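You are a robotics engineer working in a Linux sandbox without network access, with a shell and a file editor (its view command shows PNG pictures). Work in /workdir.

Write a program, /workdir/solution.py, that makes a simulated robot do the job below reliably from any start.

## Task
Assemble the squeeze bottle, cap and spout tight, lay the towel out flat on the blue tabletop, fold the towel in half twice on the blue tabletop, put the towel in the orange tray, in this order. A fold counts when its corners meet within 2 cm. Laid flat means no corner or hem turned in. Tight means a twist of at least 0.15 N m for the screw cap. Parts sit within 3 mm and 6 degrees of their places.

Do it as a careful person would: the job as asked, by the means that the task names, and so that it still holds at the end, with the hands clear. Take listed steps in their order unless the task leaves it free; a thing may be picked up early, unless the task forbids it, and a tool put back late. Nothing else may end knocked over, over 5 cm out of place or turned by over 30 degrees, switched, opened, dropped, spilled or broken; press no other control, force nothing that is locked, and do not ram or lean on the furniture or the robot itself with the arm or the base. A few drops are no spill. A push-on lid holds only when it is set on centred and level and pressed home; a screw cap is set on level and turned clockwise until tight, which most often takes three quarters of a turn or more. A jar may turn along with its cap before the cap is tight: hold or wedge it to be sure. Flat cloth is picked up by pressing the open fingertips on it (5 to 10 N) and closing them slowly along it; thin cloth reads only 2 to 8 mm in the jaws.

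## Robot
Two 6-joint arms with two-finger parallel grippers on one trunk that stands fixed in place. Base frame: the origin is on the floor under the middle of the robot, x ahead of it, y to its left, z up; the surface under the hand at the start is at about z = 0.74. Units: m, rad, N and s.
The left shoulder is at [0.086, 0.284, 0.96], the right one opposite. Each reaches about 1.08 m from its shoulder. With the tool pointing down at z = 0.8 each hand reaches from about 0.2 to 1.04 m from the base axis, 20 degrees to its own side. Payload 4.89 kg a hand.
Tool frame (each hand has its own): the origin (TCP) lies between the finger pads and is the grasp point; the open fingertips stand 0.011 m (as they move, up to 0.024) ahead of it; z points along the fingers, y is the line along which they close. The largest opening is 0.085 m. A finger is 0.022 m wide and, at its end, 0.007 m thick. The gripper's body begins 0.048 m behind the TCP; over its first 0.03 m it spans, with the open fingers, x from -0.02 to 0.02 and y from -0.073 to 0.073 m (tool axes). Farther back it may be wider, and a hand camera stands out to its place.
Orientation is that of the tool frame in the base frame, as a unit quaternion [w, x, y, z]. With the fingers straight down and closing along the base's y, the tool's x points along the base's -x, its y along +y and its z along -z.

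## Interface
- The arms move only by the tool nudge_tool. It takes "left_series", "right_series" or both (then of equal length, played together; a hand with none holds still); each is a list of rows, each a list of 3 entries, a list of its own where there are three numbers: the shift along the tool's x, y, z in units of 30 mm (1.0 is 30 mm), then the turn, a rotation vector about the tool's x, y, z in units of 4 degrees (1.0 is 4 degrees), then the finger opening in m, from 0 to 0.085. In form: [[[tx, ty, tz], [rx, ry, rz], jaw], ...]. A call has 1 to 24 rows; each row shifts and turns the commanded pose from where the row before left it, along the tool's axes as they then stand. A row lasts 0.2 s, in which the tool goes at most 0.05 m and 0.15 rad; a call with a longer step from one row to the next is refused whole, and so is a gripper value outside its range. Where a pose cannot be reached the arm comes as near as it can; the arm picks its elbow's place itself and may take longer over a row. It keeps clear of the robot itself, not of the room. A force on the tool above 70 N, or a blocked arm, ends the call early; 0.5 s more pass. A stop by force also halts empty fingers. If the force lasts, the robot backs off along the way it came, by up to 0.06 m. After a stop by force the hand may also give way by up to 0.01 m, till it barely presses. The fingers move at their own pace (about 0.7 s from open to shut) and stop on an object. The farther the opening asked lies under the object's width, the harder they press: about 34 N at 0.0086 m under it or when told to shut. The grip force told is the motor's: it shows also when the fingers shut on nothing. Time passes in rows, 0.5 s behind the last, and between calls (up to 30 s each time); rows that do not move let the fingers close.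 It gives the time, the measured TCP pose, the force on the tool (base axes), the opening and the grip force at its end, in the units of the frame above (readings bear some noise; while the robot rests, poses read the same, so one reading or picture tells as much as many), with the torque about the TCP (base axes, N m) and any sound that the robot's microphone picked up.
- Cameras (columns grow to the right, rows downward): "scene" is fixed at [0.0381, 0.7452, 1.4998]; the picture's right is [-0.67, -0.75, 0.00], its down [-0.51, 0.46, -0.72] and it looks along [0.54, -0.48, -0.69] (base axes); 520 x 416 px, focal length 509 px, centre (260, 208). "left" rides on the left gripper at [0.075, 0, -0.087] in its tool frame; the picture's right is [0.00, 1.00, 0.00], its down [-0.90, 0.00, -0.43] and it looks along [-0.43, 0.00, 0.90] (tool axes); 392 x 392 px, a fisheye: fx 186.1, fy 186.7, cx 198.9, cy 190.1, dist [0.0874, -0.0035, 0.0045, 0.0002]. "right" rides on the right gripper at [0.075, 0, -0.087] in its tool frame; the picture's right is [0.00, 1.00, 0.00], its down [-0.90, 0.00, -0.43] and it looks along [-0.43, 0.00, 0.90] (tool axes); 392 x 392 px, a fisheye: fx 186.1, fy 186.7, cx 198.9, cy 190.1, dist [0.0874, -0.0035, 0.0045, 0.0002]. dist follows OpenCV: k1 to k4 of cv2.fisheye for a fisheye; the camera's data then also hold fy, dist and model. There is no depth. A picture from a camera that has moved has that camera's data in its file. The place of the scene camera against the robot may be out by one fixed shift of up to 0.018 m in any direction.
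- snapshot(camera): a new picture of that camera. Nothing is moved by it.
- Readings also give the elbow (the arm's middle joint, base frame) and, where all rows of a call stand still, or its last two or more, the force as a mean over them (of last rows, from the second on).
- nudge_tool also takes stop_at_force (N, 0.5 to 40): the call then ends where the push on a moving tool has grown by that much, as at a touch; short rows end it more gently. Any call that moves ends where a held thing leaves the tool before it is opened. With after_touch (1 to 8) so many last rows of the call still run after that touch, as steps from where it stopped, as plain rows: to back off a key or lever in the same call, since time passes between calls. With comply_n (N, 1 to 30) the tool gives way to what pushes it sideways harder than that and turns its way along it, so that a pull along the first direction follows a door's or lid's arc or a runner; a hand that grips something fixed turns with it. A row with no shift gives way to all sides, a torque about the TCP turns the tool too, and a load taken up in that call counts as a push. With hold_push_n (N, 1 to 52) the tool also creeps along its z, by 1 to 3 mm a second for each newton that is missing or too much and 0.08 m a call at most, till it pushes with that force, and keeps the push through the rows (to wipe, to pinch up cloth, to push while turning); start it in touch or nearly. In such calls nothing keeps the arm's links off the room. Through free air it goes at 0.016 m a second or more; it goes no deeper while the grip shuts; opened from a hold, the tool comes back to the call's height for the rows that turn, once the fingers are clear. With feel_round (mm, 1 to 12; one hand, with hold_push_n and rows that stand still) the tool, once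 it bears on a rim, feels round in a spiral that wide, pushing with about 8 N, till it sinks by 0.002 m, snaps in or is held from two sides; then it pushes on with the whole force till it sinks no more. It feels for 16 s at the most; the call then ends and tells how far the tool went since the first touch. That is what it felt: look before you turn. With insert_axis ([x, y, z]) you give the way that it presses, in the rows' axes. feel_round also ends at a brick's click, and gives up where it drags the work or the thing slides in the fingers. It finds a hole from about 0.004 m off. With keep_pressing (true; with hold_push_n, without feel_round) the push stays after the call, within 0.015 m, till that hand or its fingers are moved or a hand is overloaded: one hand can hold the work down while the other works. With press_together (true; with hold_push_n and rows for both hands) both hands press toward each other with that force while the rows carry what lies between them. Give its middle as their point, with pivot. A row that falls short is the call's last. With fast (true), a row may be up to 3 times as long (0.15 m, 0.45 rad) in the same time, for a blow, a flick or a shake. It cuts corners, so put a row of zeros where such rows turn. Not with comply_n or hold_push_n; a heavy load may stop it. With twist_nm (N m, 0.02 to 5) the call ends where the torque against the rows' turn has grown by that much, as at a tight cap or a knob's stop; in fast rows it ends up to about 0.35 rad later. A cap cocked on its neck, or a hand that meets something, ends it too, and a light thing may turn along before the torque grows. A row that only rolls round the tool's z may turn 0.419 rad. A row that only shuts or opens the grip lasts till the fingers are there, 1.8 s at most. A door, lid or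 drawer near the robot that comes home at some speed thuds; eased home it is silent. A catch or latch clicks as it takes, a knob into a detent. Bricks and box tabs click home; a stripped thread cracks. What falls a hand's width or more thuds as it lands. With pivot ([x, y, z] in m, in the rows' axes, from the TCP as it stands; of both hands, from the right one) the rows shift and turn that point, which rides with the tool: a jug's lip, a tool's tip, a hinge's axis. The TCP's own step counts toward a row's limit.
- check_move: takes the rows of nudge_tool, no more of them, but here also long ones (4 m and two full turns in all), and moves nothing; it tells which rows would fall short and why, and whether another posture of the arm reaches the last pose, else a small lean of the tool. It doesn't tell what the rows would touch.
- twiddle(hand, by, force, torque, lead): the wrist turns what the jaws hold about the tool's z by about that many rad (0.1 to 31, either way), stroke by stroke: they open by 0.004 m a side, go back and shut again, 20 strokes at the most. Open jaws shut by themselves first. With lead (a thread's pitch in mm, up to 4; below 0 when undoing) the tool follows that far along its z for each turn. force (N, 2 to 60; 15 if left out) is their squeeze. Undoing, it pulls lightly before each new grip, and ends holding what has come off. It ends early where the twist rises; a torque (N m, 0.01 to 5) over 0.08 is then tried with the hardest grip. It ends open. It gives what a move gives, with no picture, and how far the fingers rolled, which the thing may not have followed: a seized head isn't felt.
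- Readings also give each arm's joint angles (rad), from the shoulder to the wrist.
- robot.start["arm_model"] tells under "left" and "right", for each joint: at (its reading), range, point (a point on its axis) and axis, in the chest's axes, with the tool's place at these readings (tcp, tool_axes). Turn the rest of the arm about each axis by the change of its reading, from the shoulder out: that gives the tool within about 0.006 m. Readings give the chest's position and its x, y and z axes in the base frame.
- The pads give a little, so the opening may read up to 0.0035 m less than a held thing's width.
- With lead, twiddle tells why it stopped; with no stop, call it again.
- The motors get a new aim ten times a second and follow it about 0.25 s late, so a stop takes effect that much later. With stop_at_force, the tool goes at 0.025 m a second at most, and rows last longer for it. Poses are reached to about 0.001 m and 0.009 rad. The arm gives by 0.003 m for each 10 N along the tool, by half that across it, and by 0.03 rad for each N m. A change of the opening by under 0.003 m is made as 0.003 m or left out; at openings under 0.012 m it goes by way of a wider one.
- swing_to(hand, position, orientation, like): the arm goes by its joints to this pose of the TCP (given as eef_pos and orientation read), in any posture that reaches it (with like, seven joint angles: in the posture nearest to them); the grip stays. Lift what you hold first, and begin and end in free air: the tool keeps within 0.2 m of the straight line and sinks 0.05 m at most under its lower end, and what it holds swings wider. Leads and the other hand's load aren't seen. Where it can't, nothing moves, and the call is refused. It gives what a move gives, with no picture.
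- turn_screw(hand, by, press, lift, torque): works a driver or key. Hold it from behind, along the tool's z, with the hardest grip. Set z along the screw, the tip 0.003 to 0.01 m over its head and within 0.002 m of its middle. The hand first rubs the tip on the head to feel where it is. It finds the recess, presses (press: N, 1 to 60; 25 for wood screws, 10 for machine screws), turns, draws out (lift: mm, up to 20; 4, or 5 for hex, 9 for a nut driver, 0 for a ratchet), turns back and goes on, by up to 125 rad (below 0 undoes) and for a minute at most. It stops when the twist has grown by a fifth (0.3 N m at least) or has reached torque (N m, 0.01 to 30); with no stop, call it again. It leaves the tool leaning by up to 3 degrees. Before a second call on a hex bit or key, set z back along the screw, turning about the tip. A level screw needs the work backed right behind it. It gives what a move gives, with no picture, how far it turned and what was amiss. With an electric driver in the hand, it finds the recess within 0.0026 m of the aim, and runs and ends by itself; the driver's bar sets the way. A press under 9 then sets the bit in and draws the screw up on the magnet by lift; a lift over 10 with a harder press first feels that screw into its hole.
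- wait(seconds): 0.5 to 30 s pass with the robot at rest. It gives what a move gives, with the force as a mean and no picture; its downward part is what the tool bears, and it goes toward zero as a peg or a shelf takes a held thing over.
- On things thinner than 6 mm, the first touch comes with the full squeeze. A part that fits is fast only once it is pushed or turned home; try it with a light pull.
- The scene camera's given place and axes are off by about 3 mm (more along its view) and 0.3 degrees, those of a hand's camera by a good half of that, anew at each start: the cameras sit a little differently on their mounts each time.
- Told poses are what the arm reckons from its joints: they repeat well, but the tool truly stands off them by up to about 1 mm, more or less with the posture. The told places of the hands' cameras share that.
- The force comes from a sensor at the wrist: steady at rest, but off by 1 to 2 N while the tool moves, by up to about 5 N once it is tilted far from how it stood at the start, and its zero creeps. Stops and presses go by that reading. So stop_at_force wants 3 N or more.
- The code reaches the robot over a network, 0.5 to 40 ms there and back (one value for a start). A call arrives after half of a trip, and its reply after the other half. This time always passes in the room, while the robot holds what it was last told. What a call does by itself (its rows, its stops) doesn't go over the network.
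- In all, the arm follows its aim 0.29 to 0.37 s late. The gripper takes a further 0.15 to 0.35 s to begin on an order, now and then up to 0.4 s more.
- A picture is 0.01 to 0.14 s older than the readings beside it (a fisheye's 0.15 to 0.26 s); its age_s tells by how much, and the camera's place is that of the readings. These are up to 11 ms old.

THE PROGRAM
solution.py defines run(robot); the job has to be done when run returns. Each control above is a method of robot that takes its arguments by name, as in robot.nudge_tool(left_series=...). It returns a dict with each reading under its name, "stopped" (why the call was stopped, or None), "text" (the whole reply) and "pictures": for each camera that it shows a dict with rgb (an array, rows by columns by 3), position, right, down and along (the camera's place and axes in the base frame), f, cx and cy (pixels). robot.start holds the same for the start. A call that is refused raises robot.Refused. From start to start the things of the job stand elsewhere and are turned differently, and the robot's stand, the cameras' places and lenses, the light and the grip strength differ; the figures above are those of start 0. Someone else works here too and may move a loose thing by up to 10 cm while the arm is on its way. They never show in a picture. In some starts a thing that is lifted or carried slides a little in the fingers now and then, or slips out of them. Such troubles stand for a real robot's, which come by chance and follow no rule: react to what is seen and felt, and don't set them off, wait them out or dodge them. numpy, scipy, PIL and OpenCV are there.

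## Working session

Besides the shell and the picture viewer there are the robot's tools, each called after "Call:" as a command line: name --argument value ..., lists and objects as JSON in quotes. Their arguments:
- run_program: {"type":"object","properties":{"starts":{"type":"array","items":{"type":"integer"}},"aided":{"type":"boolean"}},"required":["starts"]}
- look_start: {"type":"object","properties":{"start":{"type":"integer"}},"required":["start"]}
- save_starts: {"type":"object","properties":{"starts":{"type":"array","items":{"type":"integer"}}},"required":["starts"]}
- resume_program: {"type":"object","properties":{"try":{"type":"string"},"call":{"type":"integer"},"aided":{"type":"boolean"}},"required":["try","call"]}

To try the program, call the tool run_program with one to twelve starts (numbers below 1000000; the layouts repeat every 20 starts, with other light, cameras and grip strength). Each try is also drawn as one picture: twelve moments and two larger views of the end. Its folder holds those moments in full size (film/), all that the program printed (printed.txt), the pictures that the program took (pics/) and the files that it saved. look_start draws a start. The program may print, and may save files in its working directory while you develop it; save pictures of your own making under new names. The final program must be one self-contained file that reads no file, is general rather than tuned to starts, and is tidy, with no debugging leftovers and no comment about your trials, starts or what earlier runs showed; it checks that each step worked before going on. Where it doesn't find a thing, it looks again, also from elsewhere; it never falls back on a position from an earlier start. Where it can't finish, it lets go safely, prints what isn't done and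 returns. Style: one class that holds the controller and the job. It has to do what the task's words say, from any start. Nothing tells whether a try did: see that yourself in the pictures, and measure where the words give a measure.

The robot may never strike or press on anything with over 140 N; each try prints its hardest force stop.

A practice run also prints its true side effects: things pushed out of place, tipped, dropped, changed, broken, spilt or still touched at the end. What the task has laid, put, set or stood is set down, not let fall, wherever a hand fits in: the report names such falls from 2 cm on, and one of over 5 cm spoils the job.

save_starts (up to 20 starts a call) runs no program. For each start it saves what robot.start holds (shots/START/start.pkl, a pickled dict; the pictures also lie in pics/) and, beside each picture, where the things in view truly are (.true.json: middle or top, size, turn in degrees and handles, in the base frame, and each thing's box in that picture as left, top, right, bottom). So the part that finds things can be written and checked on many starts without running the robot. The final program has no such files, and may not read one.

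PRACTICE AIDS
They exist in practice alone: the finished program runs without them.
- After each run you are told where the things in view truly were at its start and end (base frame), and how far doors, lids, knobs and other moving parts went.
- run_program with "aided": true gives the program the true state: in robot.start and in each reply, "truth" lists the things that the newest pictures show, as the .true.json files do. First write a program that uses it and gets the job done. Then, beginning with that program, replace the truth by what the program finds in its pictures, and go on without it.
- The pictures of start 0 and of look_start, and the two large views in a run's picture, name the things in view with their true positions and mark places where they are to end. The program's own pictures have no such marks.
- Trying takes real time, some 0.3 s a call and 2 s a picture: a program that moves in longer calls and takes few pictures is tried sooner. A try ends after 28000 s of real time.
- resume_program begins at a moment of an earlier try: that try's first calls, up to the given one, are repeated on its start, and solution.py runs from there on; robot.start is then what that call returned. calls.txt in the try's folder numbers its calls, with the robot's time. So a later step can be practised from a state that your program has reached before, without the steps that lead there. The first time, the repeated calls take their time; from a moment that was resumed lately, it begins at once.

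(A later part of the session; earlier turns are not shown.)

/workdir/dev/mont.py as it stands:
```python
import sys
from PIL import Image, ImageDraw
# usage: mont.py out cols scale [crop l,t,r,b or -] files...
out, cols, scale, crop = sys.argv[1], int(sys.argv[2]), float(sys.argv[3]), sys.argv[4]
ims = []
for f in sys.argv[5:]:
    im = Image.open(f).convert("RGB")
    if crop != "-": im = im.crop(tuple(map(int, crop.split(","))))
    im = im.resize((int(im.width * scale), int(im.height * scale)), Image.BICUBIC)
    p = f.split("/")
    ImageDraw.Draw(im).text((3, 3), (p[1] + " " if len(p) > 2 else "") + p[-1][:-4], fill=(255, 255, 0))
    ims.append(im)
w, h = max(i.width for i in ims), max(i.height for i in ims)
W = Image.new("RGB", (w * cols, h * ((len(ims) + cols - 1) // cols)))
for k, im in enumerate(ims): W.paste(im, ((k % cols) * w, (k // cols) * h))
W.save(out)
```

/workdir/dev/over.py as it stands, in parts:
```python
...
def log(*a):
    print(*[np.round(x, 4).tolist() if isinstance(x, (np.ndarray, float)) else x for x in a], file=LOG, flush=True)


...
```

```bash
cd /workdir; cat > dev/tsum.sh <<'EOF'
#!/bin/bash
for d in runs/$1_start*; do echo "== ${d##*start}"; grep -vE '^ *(locate|mount|survey)' $d/log.txt | sed -E 's/np.float64//g; s/\[0\.7[0-9]+, 0\.7[0-9]+, 0\.7[0-9]+, 0\.7[0-9]+\]//; s/\(.([lr])., ([0-9.]+)\)/\2/g; s/hang (-?1) \[.*\] /hang \1 /; s/^ +[0-9]* ?//; s/folds None.*/-/' | tr '\n' ';' | sed 's/;see/\nsee/g' | cut -c1-210; echo; done
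EOF
chmod +x dev/tsum.sh; dev/tsum.sh 037
```

```text
== 12
see 2 t 2 0.3 0.8 [72] 
see 4 t 4 0.3 0.8 [72] ;-;hang -1 False;pinch 7 [0.0023, 0.009]
see 19 t 47 0.78 0.77 [] ;-;hang 1 False;pinch 24 [0.0023, 0.007]
see 33 t 85 0.8 0.768 [] ;-;hang -1 False;pinch 36 [0.0035, 0.0035]
see 47 t 128 0.85 0.764 [] ;-;hang 1 False;pinch 52 [0.0023, 0.0043]
see 61 t 170 0.82 0.761 [] ;-;hang -1 False;pinch 66 [0.0039, 0.0031]
see 75 t 213 0.81 0.765 [] ;-;hang 1 False;pinch 78 [0.0023, 0.0039]
see 87 t 252 0.8 0.768 [] ;-;hang -1 False;pinch 92 [0.0023, 0.0035]
see 101 t 289 0.8 0.765 [] ;-;hang 1 False;pinch 104 [0.0027, 0.0039]
see 113 t 328 0.89 0.759 [] ;-;hang -1 False;pinch 118 [0.0035, 0.0051]
see 127 t 370 0.87 0.767 [] ;-;hang 1 False;pinch 132 [0.0027, 0.0031]
see 141 t 414 0.85 0.766 [] ;-;hang -1 False;pinch 144 [0.0031, 0.0035]
see 153 t 453 0.81 0.769 [] ;-;hang 1 False;pinch 156 [0.0031, 0.007]
see 165 t 492 0.88 0.76 [] ;-;hang -1 False;pinch 168 [0.0035, 0.0039]
see 177 t 530 0.89 0.759 [] ;-;hang -1 True;pinch 180 [0.0039, 0.0039]
see 190 t 569 0.77 0.756 [] [0.69, 0.749, 0.741, 0.699];-;hang 1 False;pinch 193 [0.0097, 0.0082]
see 202 t 604 0.88 0.762 [] ;-;hang -1 False;pinch 207 [0.002, 0.0039]
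see 218 t 647 0.89 0.759 [] ;-;hang -1 True;pinch 221 [0.0023, 0.0051]
see 231 t 689 0.78 0.756 [] [0.698, 0.75, 0.741, 0.69];-;hang 1 False;pinch 234 [0.0023, 0.0035]
see 243 t 728 0.85 0.768 [] ;-;hang -1 True;pinch 246 [0.0023, 0.0023]
see 256 t 764 0.77 0.756 [] [0.682, 0.75, 0.741, 0.692];-;hang 1 False;pinch 261 [0.0023, 0.0035]
see 270 t 806 0.86 0.76 [] ;-;hang -1 True;pinch 275 [0.0035, 0.0039]
see 285 t 853 0.77 0.757 [] [0.687, 0.746, 0.741, 0.696];-;hang 1 False;pinch 290 [0.0023, 0.0035]
see 299 t 893 0.87 0.76 [] ;-;hang -1 True;pinch 302 [0.0035, 0.0039]
see 312 t 932 0.77 0.757 [] [0.68, 0.748, 0.741, 0.693];-;hang 1 False;pinch 315 [0.0023, 0.0039]
see 324 t 974 0.87 0.767 [] ;-;hang -1 True;pinch 327 [0.0023, 0.0039]
see 337 t 1012 0.77 0.757 [] [0.686, 0.751, 0.741, 0.692];-;hang 1 False;pinch 340 [0.0023, 0.0027]
see 349 t 1047 0.86 0.769 [] ;-;hang -1 True;pinch 354 [0.0027, 0.0039]
see 364 t 1088 0.77 0.756 [] [0.683, 0.752, 0.741, 0.692];-;hang 1 False;pinch 369 [0.0027, 0.0027]
see 378 t 1128 0.86 0.769 [] ;-;hang -1 True;pinch 381 [0.0031, 0.0039]
see 391 t 1169 0.77 0.756 [] [0.683, 0.752, 0.741, 0.692];-;hang 1 False;pinch 396 [0.007, 0.0039]
see 405 t 1211 0.87 0.762 [] ;-;hang -1 True;pinch 408 [0.0035, 0.0035]
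see 419 t 1250 0.77 0.758 [] [0.689, 0.752, 0.741, 0.692];-;hang 1 False;pinch 424 [0.0023, 0.0039]
see 433 t 1292 0.89 0.761 [] ;-;hang -1 True;pinch 436 [0.0047, 0.0043]
see 446 t 1333 0.77 0.761 [] [0.681, 0.751, 0.741, 0.69];-;hang 1 False;pinch 451 [0.0027, 0.0035]
see 460 t 1376 0.89 0.762 [] ;-;hang -1 True;pinch 465 [0.0043, 0.0051]
see 475 t 1416 0.78 0.759 [] [0.681, 0.748, 0.741, 0.688];-;hang 1 False;pinch 478 [0.0023, 0.0047]
see 487 t 1454 0.85 0.769 [] ;-;hang -1 True;pinch 490 [0.0027, 0.0039]
see 500 t 1493 0.77 0.759 [] [0.681, 0.751, 0.741, 0.684];-;hang 1 False;pinch 505 [0.0023, 0.0031]
see 514 t 1530 0.86 0.769 [] ;-;hang -1 True;pinch 519 [0.0023, 0.0039]
see 529 t 1567 0.77 0.76 [] [0.682, 0.75, 0.741, 0.685];-;hang 1 False;pinch 532 [0.002, 0.007]
see 541 t 1608 0.87 0.764 [] ;-;hang -1 True;pinch 544 [0.009, 0.0039]
see 554 t 1643 0.79 0.759 [] [0.686, 0.75, 0.741, 0.705];-;hang 1 False;pinch 559 [0.002, 0.0031]
see 568 t 1686 0.91 0.76 [] ;-;hang -1 True;pinch 573 [0.0023, 0.0039]
see 583 t 1728 0.78 0.759 [] [0.688, 0.749, 0.741, 0.684];-;hang 1 False;pinch 586 [0.002, 0.0082]
see 595 t 1769 0.85 0.764 [] ;-;hang -1 True;pinch 598 [0.0023, 0.0039];EXC RuntimeError: the towel does not come right ['guarded:1143', 'f:1167', 'do_towel:1004'];

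== 13
see 2 t 3 0.26 0.8 [93, 67] 
see 4 t 4 0.26 0.8 [93, 67] ;-;hang -1 False;pinch 8 [0.0024, 0.0024]
see 18 t 49 0.78 0.774 [] ;-;hang 1 False;pinch 21 [0.004, 0.0032]
see 30 t 90 0.91 0.768 [] ;-;hang -1 True;pinch 35 [0.0028, 0.0028]
see 45 t 129 0.83 0.755 [] [0.68, 0.741, 0.741, 0.678];-;hang 1 True;pinch 50 [0.0028, 0.0024]
see 59 t 168 0.91 0.769 [] ;-;hang -1 True;pinch 62 [0.0096, 0.0028]
see 72 t 207 0.83 0.755 [] [0.68, 0.741, 0.741, 0.686];-;hang 1 True;pinch 77 [0.0032, 0.0036]
see 86 t 248 0.92 0.767 [] ;-;hang -1 True;pinch 89 [0.0024, 0.0024]
see 99 t 283 0.85 0.752 [] [0.684, 0.741, 0.741, 0.683];-;hang 1 True;pinch 102 [0.0036, 0.0024]
see 111 t 322 0.9 0.768 [] ;-;hang -1 True;pinch 114 [0.0024, 0.0024]
see 124 t 358 0.84 0.75 [] [0.68, 0.741, 0.741, 0.679];-;slide
see 132 t 376 1.0 0.749 [] ;folds 0 0.3207 0.445 0.9732 0.0115;pinch 135 [0.0024, 0.0024]
see 143 t 408 0.49 0.755 [21, 9] ;folds 1 0.1645 0.457 0.9597 0.0146;sense 1;pinch 149 [0.0048, 0.0036]
see 159 t 455 0.25 0.758 [25, 23, 28, 18, 26, 5] [[12, -7, -1], [7, 17, -1], [-11, -4, 0], [-6, -6, 1]];folds 2 0.2308 0.1641 0.9705 0.0095;tray [0.6612, -0.4162] [1.0, -0.0] 0.29 0.215 [0.66, -0.415, 0.757]
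see 174 t 496 0.26 0.761 [16, 15, 19, 18, 18, 5] [[4, -7, -7], [5, 9, -6], [-3, -3, 6], [-5, 1, 7]];folds 2 0.2267 0.1635 0.9941 0.0053;END 496.4;

== 19
see 2 t 3 0.26 0.796 [91, 45] ;-;hang -1 False;pinch 6 [0.0024, 0.0072];squeeze bottle [0.522, 0.125, 0.804] tilt 0
see 16 t 48 0.92 0.76 [] ;-;hang 1 True;pinch 19 [0.0024, 0.0024]
see 28 t 84 0.88 0.769 [] ;-;pinch 34 [0.0019];mishap a pose is out of reach;EXC RuntimeError: a pose is out of reach ['guarded:1143', 'f:1167', 'do_towel:1003', 'set_down:839', 'move:404'];

== 5
see 2 t 2 0.3 0.806 [76, 96] ;-;hang -1 False;pinch 6 [0.0057, 0.0027];mishap stopped in row 5 (left hand): the held thing left the tool; the commanded pose is now the measured one
see 17 t 44 0.35 0.785 [81] ;-;hang 1 False;pinch 22 [0.0024, 0.0041]
see 31 t 88 0.7 0.776 [] ;-;hang -1 False;pinch 36 [0.0019, 0.0035]
see 46 t 135 0.95 0.765 [] ;-;slide;screw cap [0.464, 0.255, 0.752] tilt 0
see 54 t 152 0.98 0.76 [] ;folds 0 0.3195 0.4479 0.9712 0.0135;pinch 57 [0.0016, 0.0024];screw cap [0.471, 0.258, 0.752] tilt 0
see 65 t 192 0.51 0.769 [11, 46] ;-;hang -1 True;pinch 68 [0.0019, 0.0032]
see 77 t 231 0.94 0.77 [] ;-;hang 1 True;pinch 80 [0.0024, 0.0024]
see 89 t 277 0.9 0.769 [] ;-;hang -1 True;pinch 92 [0.0019, 0.0024];screw cap [0.471, 0.261, 0.752] tilt 0
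see 102 t 332 0.84 0.745 [] [0.741, 0.685, 0.679, 0.741];-;slide;screw cap [0.475, 0.267, 0.752] tilt 0
see 110 t 352 0.99 0.749 [] ;folds 0 0.321 0.449 0.9828 0.012;pinch 115 [0.0, 0.0];mishap the towel is not in the fingers;screw cap [0.495, 0.284, 0.757] tilt 90
see 119 t 374 0.98 0.751 [] ;folds 0 0.32 0.4481 0.9631 0.018;pinch 122 [0.0024, 0.0024]
see 130 t 412 0.51 0.755 [6, 5] ;folds 1 0.166 0.451 0.963 0.0139;sense 1;pinch 136 [0.0043, 0.0043]
see 146 t 462 0.28 0.767 [48, 27, 29, 25, 33, 4] [[-22, 8, -5], [14, -22, 6], [4, 5, 2], [3, 8, -1]];-;hang 1 False;pinch 151 [0.0057, 0.0065]
see 160 t 504 0.26 0.773 [40, 29, 14, 29, 19, 11] [[-23, 7, -3], [13, -11, -1], [3, -3, 4], [6, 7, 1]];-;hang -1 False;pinch 165 [0.0032, 0.0051]
see 174 t 549 0.33 0.774 [38, 37, 17] ;-;hang 1 False;pinch 178 [0.0051, 0.0016]
see 187 t 590 0.59 0.778 [] ;-;hang -1 False;pinch 191 [0.0024, 0.0019]
see 201 t 644 0.89 0.769 [] ;-;hang 1 True;pinch 206 [0.0024, 0.0024]
see 215 t 686 0.89 0.771 [] ;-;hang -1 True;pinch 218 [0.0024, 0.0024]
see 228 t 738 0.85 0.749 [] [0.687, 0.741, 0.742, 0.686];-;slide
see 236 t 757 1.0 0.749 [] ;folds 0 0.3212 0.4488 0.9788 0.0125;pinch 239 [0.0027, 0.0027]
see 247 t 799 0.5 0.755 [7, 7] ;folds 1 0.1652 0.457 0.9646 0.0119;sense 1;pinch 253 [0.0041, 0.0032]
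see 263 t 848 0.29 0.765 [29, 78, 53, 31, 11, 48] [[14, -31, 0], [9, -3, 7], [-25, 36, -3], [4, -2, -3]];-;hang 1 False;pinch 268 [0.0057, 0.0043]
see 277 t 890 0.29 0.774 [21, 36, 95, 85] ;-;hang -1 False;pinch 282 [0.0051, 0.0032]
see 291 t 933 0.43 0.793 [87] ;-;hang 1 False;pinch 296 [0.0051, 0.0035]
see 305 t 975 0.41 0.79 [97] ;-;hang -1 False;pinch 308 [0.0097, 0.0027]
see 317 t 1014 0.52 0.788 [] ;-;hang 1 False;pinch 321 [0.0089, 0.0043]
see 330 t 1062 0.49 0.766 [66] ;-;hang -1 False;pinch 333 [0.0024, 0.0035]
see 342 t 1111 0.54 0.773 [] ;-;hang 1 False;pinch 346 [0.0035, 0.0024];screw cap [0.512, 0.298, 0.757] tilt 90
see 355 t 1153 0.87 0.771 [] ;-;hang -1 True;pinch 360 [0.0024, 0.0027];screw cap [0.514, 0.299, 0.757] tilt 90
see 370 t 1207 0.84 0.762 [] [0.69, 0.762, 0.741, 0.689];-;hang 1 True;pinch 373 [0.0027, 0.0027]
see 382 t 1246 0.9 0.769 [] ;-;hang -1 True;pinch 385 [0.0024, 0.0024]
see 395 t 1297 0.84 0.761 [] [0.681, 0.761, 0.741, 0.68];-;hang 1 True;pinch 398 [0.0024, 0.0024]
see 407 t 1337 0.89 0.769 [] ;-;hang -1 True;pinch 410 [0.0024, 0.0024]
see 420 t 1394 0.81 0.762 [] [0.677, 0.762, 0.742, 0.678];-;hang 1 True;pinch 423 [0.0032, 0.0024]
see 432 t 1435 0.9 0.77 [] ;-;hang -1 True;pinch 435 [0.0024, 0.0024]
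see 445 t 1493 0.83 0.762 [] [0.682, 0.762, 0.742, 0.679];-;hang 1 True;pinch 448 [0.0024, 0.0024]
see 457 t 1533 0.9 0.769 [] ;-;hang -1 True;pinch 461 [0.0024, 0.0024]
see 471 t 1588 0.83 0.762 [] [0.682, 0.762, 0.742, 0.679];-;hang 1 True;pinch 474 [0.0032, 0.0024]
see 483 t 1630 0.91 0.769 [] ;-;hang -1 True;pinch 486 [0.0027, 0.0024]
see 496 t 1669 0.83 0.762 [] [0.681, 0.762, 0.743, 0.679];-;hang 1 True;pinch 499 [0.0024, 0.0024]
see 508 t 1704 0.91 0.769 [] ;-;hang -1 True;pinch 511 [0.0024, 0.0024]
see 521 t 1757 0.83 0.762 [] [0.682, 0.762, 0.744, 0.679];-;hang 1 True;pinch 526 [0.0032, 0.0027]
see 535 t 1799 0.9 0.769 [] ;-;hang -1 True;pinch 540 [0.0024, 0.0];mishap the towel is not in the fingers
see 544 t 1850 0.9 0.767 [] ;-;hang -1 True;pinch 547 [0.0024, 0.0];mishap the towel is not in the fingers
see 551 t 1899 0.9 0.767 [] ;-;hang -1 True;pinch 554 [0.0024, 0.0024];EXC RuntimeError: the towel does not come right ['guarded:1143', 'f:1167', 'do_towel:1004'];

== 6
see 2 t 2 0.3 0.804 [81, 80] 
see 4 t 4 0.3 0.804 [81, 80] ;-;hang -1 False;pinch 7 [0.0027, 0.0027]
see 16 t 46 0.85 0.77 [] ;-;hang 1 False;pinch 19 [0.0036, 0.0023]
see 28 t 86 0.87 0.77 [] ;-;hang -1 True;pinch 31 [0.0032, 0.0032]
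see 41 t 125 0.84 0.759 [] [0.684, 0.759, 0.741, 0.679];-;slide
see 51 t 146 0.99 0.76 [] ;folds 0 0.3207 0.4502 0.9801 0.012;pinch 56 [0.0036, 0.0023]
see 64 t 184 0.49 0.759 [8, 6] ;folds 1 0.1659 0.4561 0.9646 0.0146;sense 1;pinch 70 [0.0036, 0.0048]
see 81 t 230 0.26 0.763 [18, 16, 9, 15, 9, 2] [[11, -4, -1], [-4, 7, -3], [-5, -2, 0], [-4, -2, 2]];folds 2 0.2325 0.1662 0.9746 0.0093;tray [0.61, -0.4675] [1.0, -0.0] 0.2925 0.2175 [0.61, -0.465, 0.757]
see 96 t 273 0.26 0.77 [12, 11, 3, 11, 4, 3] [[6, -6, -1], [-2, 3, -2], [-3, 1, 0], [-1, 2, 2]];folds 2 0.2306 0.1687 0.9794 0.0093;END 273.1;

== 8
see 2 t 2 0.27 0.804 [85] 
see 4 t 4 0.27 0.804 [85] ;-;hang -1 False;pinch 9 [0.0032, 0.0032]
see 19 t 50 0.67 0.777 [] ;-;hang 1 False;pinch 22 [0.0047, 0.0088]
see 31 t 92 0.92 0.759 [] ;-;hang -1 True;pinch 34 [0.0027, 0.0027]
see 44 t 129 0.84 0.748 [] [0.684, 0.741, 0.741, 0.679];-;slide
see 52 t 147 1.0 0.745 [] ;folds 0 0.3186 0.4454 0.9803 0.0113;pinch 55 [0.0032, 0.0053]
see 63 t 182 0.5 0.755 [5, 9] ;folds 1 0.1653 0.4522 0.9554 0.0167;sense 1;pinch 69 [0.004, 0.004]
see 80 t 230 0.27 0.757 [14, 18, 31, 26, 38, 8] [[-6, 5, -2], [-16, 12, 4], [9, -5, -2], [14, -11, -2]];-;hang 1 False;pinch 85 [0.0045, 0.0065]
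see 94 t 270 0.25 0.772 [27, 11, 23, 17, 30, 9] [[8, 7, -2], [-19, 4, 0], [3, -2, 1], [8, -10, 1]];-;hang -1 False;pinch 99 [0.0073, 0.0025]
see 108 t 310 0.23 0.783 [51, 75, 85, 10] ;-;hang 1 False;pinch 111 [0.004, 0.006]
see 120 t 345 0.24 0.77 [31, 92, 96, 9] ;-;hang -1 False;pinch 123 [0.0073, 0.0032]
see 132 t 388 0.24 0.799 [13, 25, 33] ;-;hang 1 False;pinch 135 [0.002, 0.0085]
see 144 t 428 0.25 0.774 [93, 67, 91, 39] ;-;hang -1 False;pinch 149 [0.0047, 0.004]
see 159 t 476 0.25 0.782 [15] ;-;hang 1 False;pinch 164 [0.01, 0.0047]
see 173 t 513 0.38 0.78 [11] ;-;hang -1 False;pinch 177 [0.006, 0.0067]
see 186 t 555 0.45 0.777 [12] ;-;hang 1 False;pinch 191 [0.01, 0.004]
see 200 t 598 0.55 0.773 [] ;-;hang -1 False;pinch 205 [0.0032, 0.0067]
see 214 t 638 0.51 0.773 [] ;-;hang 1 False;pinch 217 [0.0027, 0.0047]
see 226 t 678 0.74 0.772 [] ;-;hang -1 False;pinch 229 [0.0105, 0.0045]
see 238 t 718 0.81 0.761 [] ;-;hang 1 False;pinch 243 [0.0025, 0.0065]
see 252 t 759 0.79 0.768 [] ;-;hang -1 False;pinch 255 [0.0107, 0.0045]
see 264 t 798 0.81 0.757 [] ;-;hang 1 False;pinch 267 [0.0027, 0.008]
see 276 t 836 0.78 0.767 [] ;-;hang -1 False;pinch 279 [0.0025, 0.004]
see 288 t 871 0.78 0.758 [] ;-;hang 1 False;pinch 293 [0.0025, 0.006]
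see 302 t 912 0.79 0.769 [] ;-;hang -1 False;pinch 305 [0.0112, 0.0032]
see 314 t 946 0.8 0.759 [] ;-;hang 1 False;pinch 317 [0.0032, 0.0032]
see 326 t 985 0.76 0.767 [] ;-;hang -1 False;pinch 331 [0.0032, 0.0065]
see 340 t 1025 0.8 0.76 [] ;-;hang 1 False;pinch 343 [0.0032, 0.0115]
see 352 t 1063 0.74 0.762 [] ;-;hang -1 False;pinch 355 [0.0025, 0.0045]
see 364 t 1100 0.77 0.76 [] ;-;hang 1 False;pinch 367 [0.0053, 0.0035]
see 376 t 1137 0.76 0.768 [] ;-;hang -1 False;pinch 379 [0.01, 0.0045]
see 388 t 1177 0.77 0.76 [] ;-;hang 1 False;pinch 391 [0.0025, 0.0053]
see 400 t 1215 0.76 0.767 [] ;-;hang -1 False;pinch 405 [0.0025, 0.0053]
see 414 t 1257 0.76 0.761 [] ;-;hang 1 False;pinch 419 [0.0075, 0.006]
see 428 t 1296 0.76 0.768 [] ;-;hang -1 False;pinch 431 [0.0025, 0.0047]
see 440 t 1332 0.73 0.767 [] ;-;hang 1 False;pinch 445 [0.0035, 0.0035]
see 454 t 1378 0.76 0.768 [] ;-;hang -1 False;pinch 457 [0.0045, 0.004]
see 468 t 1418 0.78 0.763 [] ;-;hang 1 False;pinch 471 [0.004, 0.0085]
see 480 t 1457 0.75 0.767 [] ;-;hang -1 False;pinch 483 [0.0025, 0.004]
see 494 t 1502 0.76 0.768 [] ;-;hang 1 False;pinch 497 [0.0032, 0.0032]
see 506 t 1540 0.76 0.767 [] ;-;hang -1 False;pinch 511 [0.0027, 0.004]
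see 520 t 1579 0.76 0.765 [] ;-;hang 1 False;pinch 523 [0.0025, 0.004]
see 532 t 1617 0.74 0.768 [] ;-;hang -1 False;pinch 535 [0.01, 0.006]
see 544 t 1658 0.76 0.763 [] ;-;hang 1 False;pinch 549 [0.0053, 0.0045]
see 558 t 1701 0.75 0.766 [] ;-;hang -1 False;pinch 561 [0.01, 0.004]
see 572 t 1736 0.77 0.763 [] ;-;hang 1 False;pinch 575 [0.004, 0.0035];EXC RuntimeError: the towel does not come right ['guarded:1143', 'f:1167', 'do_towel:1004'];
```

```bash
cd /workdir
cd runs/037_start12 && python3 ../../dev/mont.py /tmp/a.png 4 0.62 40,0,580,410 m004.png m019.png m033.png m047.png m061.png m075.png m113.png m177.png m190.png m243.png m256.png m270.png
```

```text
(no output)
```

View /tmp/a.png

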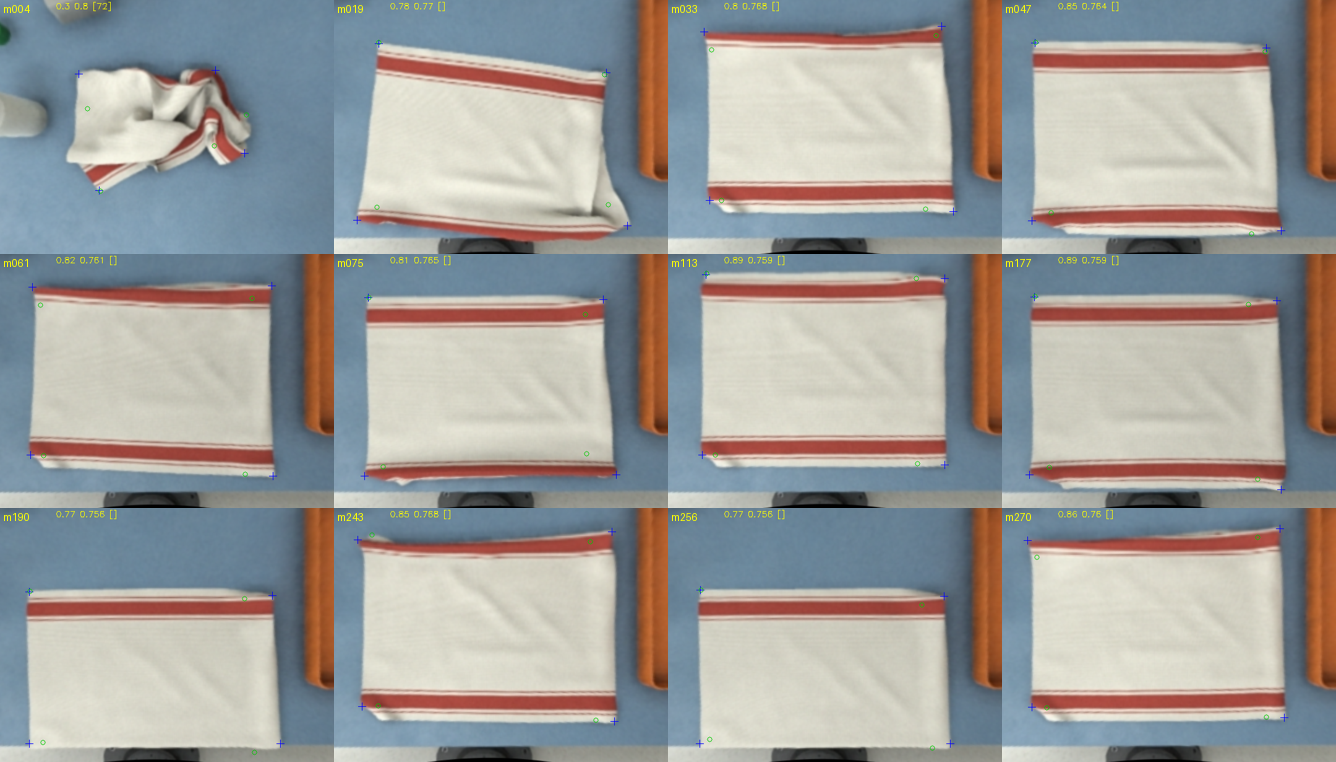

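```bash
cd /workdir/runs && python3 ../dev/mont.py /tmp/a.png 4 0.62 40,0,580,410 037_start5/m054.png 037_start5/m065.png 037_start5/m130.png 037_start5/m146.png 037_start5/m247.png 037_start5/m263.png 037_start8/m063.png 037_start8/m080.png 037_start13/m143.png 037_start13/m159.png 037_start13/m045.png 037_start5/m395.png 037_start19/m016.png 037_start19/m028.png 037_start8/m264.png 037_start8/m276.png; grep -n "hold_push_n': 9" -A3 037_start5/trace.txt 037_start8/trace.txt 037_start13/trace.txt 037_start6/trace.txt | sed -E 's/T\[[^]]*\]//g' | cut -c1-200
```

```text
037_start5/trace.txt:123:136 nudge_tool t=434.9 {'hold_push_n': 9} | l [0.5485, 0.0467, 0.7656] F[0.7, -0.2, 8.5]  w0.0043 | r [0.4253, 0.0465, 0.7676] F[-0.3, 0.3, 9.9]  w0.0043 []
037_start5/trace.txt-124-137 nudge_tool t=440.4 {} | l [0.4955, 0.074, 0.9974] F[-0.5, -0.5, 0.1]  w0.0041 | r [0.386, 0.0106, 0.9972] F[2.3, 0.6, 0.1]  w0.0043 []
037_start5/trace.txt-125-138 nudge_tool t=444.4 {} | l [0.35, 0.0995, 1.001] F[0.5, 0.3, 0.5]  w0.0041 | r [0.3496, -0.0257, 1.0012] F[0.0, 0.2, -0.9]  w0.0041 []
037_start5/trace.txt-126-139 nudge_tool t=446.1 {} | l [0.3502, 0.0996, 0.9917] F[-1.6, 0.1, 0.1]  w0.0035 | r [0.3498, -0.0255, 0.9911] F[0.0, 0.0, -0.1]  w0.0041 []
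--
037_start5/trace.txt:230:253 nudge_tool t=821.2 {'hold_push_n': 9} | l [0.5411, 0.048, 0.7658] F[-0.4, 1.7, 9.6]  w0.0041 | r [0.4184, 0.0469, 0.7675] F[1.5, 1.2, 8.6]  w0.0032 []
037_start5/trace.txt-231-254 nudge_tool t=826.8 {} | l [0.4899, 0.0756, 0.9982] F[-0.9, -0.1, 0.2]  w0.0041 | r [0.381, 0.0126, 0.9969] F[1.8, 0.3, -0.4]  w0.0032 []
037_start5/trace.txt-232-255 nudge_tool t=830.7 {} | l [0.3499, 0.0991, 1.0018] F[-0.1, 0.3, 0.4]  w0.0035 | r [0.3506, -0.0256, 1.0007] F[0.6, 0.0, -0.1]  w0.0027 []
037_start5/trace.txt-233-256 nudge_tool t=832.4 {} | l [0.3502, 0.0991, 0.9916] F[-0.4, -0.2, 0.7]  w0.0035 | r [0.3499, -0.0258, 0.9919] F[1.0, 0.1, 0.1]  w0.0027 []
--
037_start8/trace.txt:61:69 nudge_tool t=203.7 {'hold_push_n': 9} | l [0.643, 0.043, 0.7664] F[-2.6, 0.9, 11.6]  w0.0040 | r [0.5196, 0.0423, 0.7677] F[1.4, -0.7, 8.0]  w0.0040 []
037_start8/trace.txt-62-70 nudge_tool t=209.1 {} | l [0.5897, 0.0723, 0.9961] F[1.2, -1.0, -0.3]  w0.0035 | r [0.4829, 0.0085, 0.9976] F[0.4, -0.5, -0.2]  w0.0035 []
037_start8/trace.txt-63-71 wait t=210.2 {'seconds': 0.5} | l [0.5898, 0.0723, 0.9962] F[1.1, -1.0, -0.5]  w0.0035 | r [0.483, 0.0086, 0.9978] F[0.3, -0.3, -0.2]  w0.0035 []
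037_start8/trace.txt-64-72 nudge_tool t=214.0 {} | l [0.4502, 0.0983, 1.0008] F[0.7, -0.9, -0.7]  w0.0035 | r [0.45, -0.0268, 1.0014] F[-0.3, 0.3, -0.1]  w0.0035 []
--
037_start13/trace.txt:135:149 nudge_tool t=428.6 {'hold_push_n': 9} | l [0.6413, -0.0593, 0.7664] F[-1.0, 0.1, 10.0]  w0.0048 | r [0.5183, -0.0615, 0.767] F[2.1, 1.1, 9.2]  w0.0036 []
037_start13/trace.txt-136-150 nudge_tool t=434.0 {} | l [0.5906, -0.0297, 0.997] F[-0.9, -0.5, 0.3]  w0.0048 | r [0.4844, -0.0917, 0.9977] F[1.5, 1.3, -0.7]  w0.0036 []
037_start13/trace.txt-137-151 nudge_tool t=437.9 {} | l [0.4497, -0.0008, 1.0009] F[-0.1, -2.3, 0.2]  w0.0048 | r [0.4506, -0.1254, 1.001] F[1.5, 1.7, -0.3]  w0.0032 []
037_start13/trace.txt-138-152 nudge_tool t=439.5 {} | l [0.4503, -0.0007, 0.9916] F[-0.4, -2.3, 0.5]  w0.0048 | r [0.4493, -0.1254, 0.9915] F[1.1, 2.2, -0.3]  w0.0032 []
--
037_start6/trace.txt:62:70 nudge_tool t=202.5 {'hold_push_n': 9} | l [0.5885, -0.107, 0.7668] F[0.5, -1.8, 7.6]  w0.0036 | r [0.4649, -0.1084, 0.7674] F[0.3, 0.8, 5.8]  w0.0048 []
037_start6/trace.txt-63-71 nudge_tool t=208.0 {} | l [0.5374, -0.0772, 0.9961] F[-0.1, -0.4, -0.5]  w0.0036 | r [0.4301, -0.1409, 0.9981] F[0.6, 0.2, -0.3]  w0.0044 []
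037_start6/trace.txt-64-72 wait t=209.0 {'seconds': 0.5} | l [0.5374, -0.0772, 0.996] F[0.1, -0.5, -0.5]  w0.0036 | r [0.4302, -0.1409, 0.9979] F[1.0, 0.4, -0.8]  w0.0044 []
037_start6/trace.txt-65-73 nudge_tool t=212.9 {} | l [0.4005, -0.0513, 1.0021] F[0.1, -0.3, -0.8]  w0.0036 | r [0.3998, -0.1758, 1.0014] F[1.1, 1.2, -0.2]  w0.0044 []
```

View /tmp/a.png

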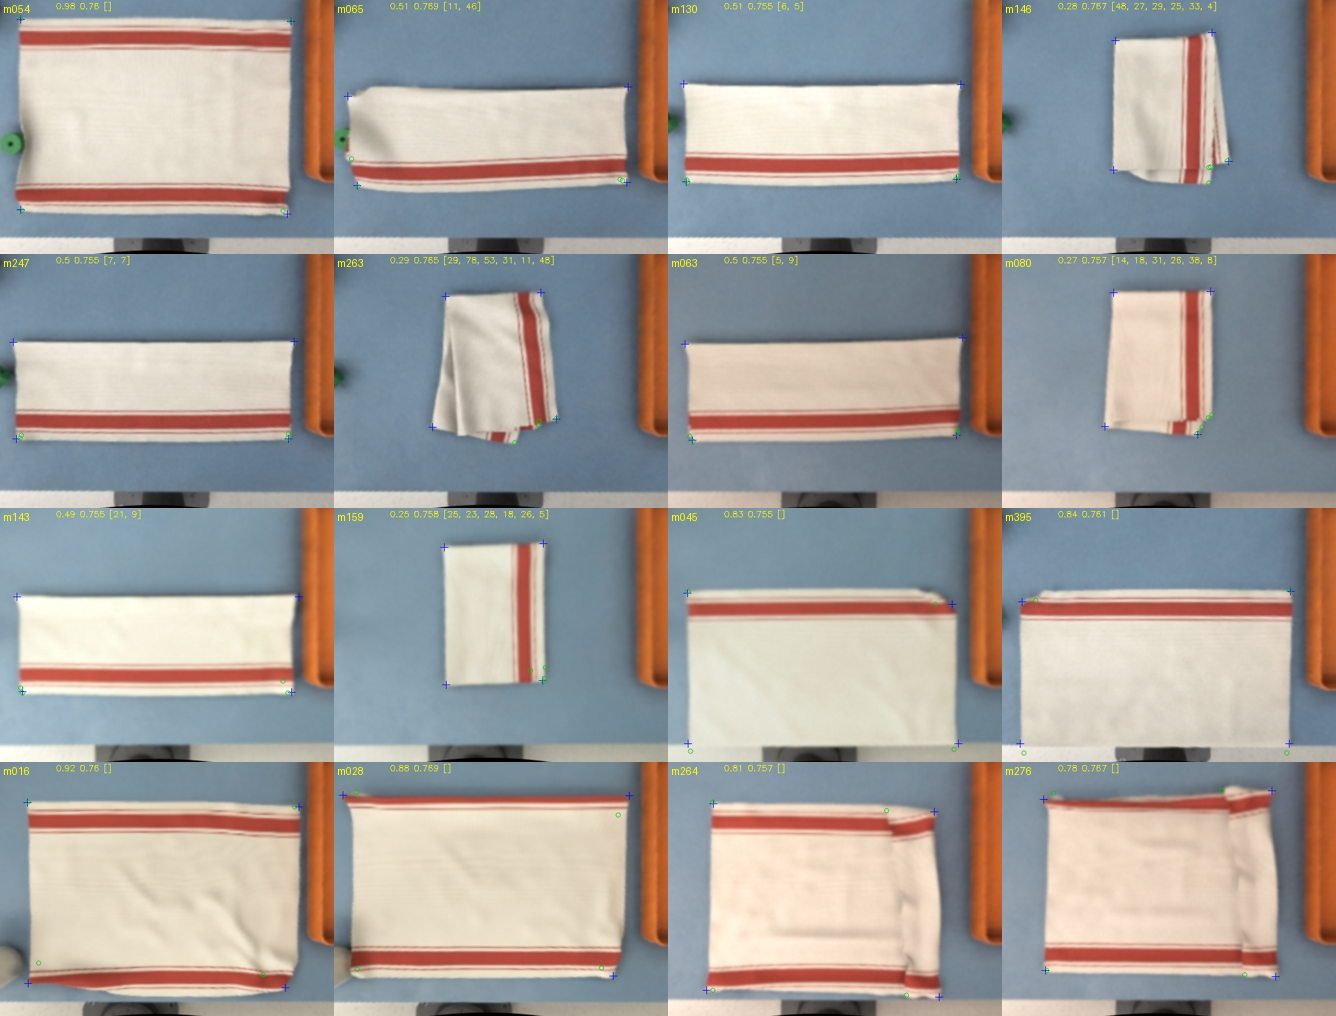

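```bash
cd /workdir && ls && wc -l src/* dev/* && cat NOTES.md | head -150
```

```text
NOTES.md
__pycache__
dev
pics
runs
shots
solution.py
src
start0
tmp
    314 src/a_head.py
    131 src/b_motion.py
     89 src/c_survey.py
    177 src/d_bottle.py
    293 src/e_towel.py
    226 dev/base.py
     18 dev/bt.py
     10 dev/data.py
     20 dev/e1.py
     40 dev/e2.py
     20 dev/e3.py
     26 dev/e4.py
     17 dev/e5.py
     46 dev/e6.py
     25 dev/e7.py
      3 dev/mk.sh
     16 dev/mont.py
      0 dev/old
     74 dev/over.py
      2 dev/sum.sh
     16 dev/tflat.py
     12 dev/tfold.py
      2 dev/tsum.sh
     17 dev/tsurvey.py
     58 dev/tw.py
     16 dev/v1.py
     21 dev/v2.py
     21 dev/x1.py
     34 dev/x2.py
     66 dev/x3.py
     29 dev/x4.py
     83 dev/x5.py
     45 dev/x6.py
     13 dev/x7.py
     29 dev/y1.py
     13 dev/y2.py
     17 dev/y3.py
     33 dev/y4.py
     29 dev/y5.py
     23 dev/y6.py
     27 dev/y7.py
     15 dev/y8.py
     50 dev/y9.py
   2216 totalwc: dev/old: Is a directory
```

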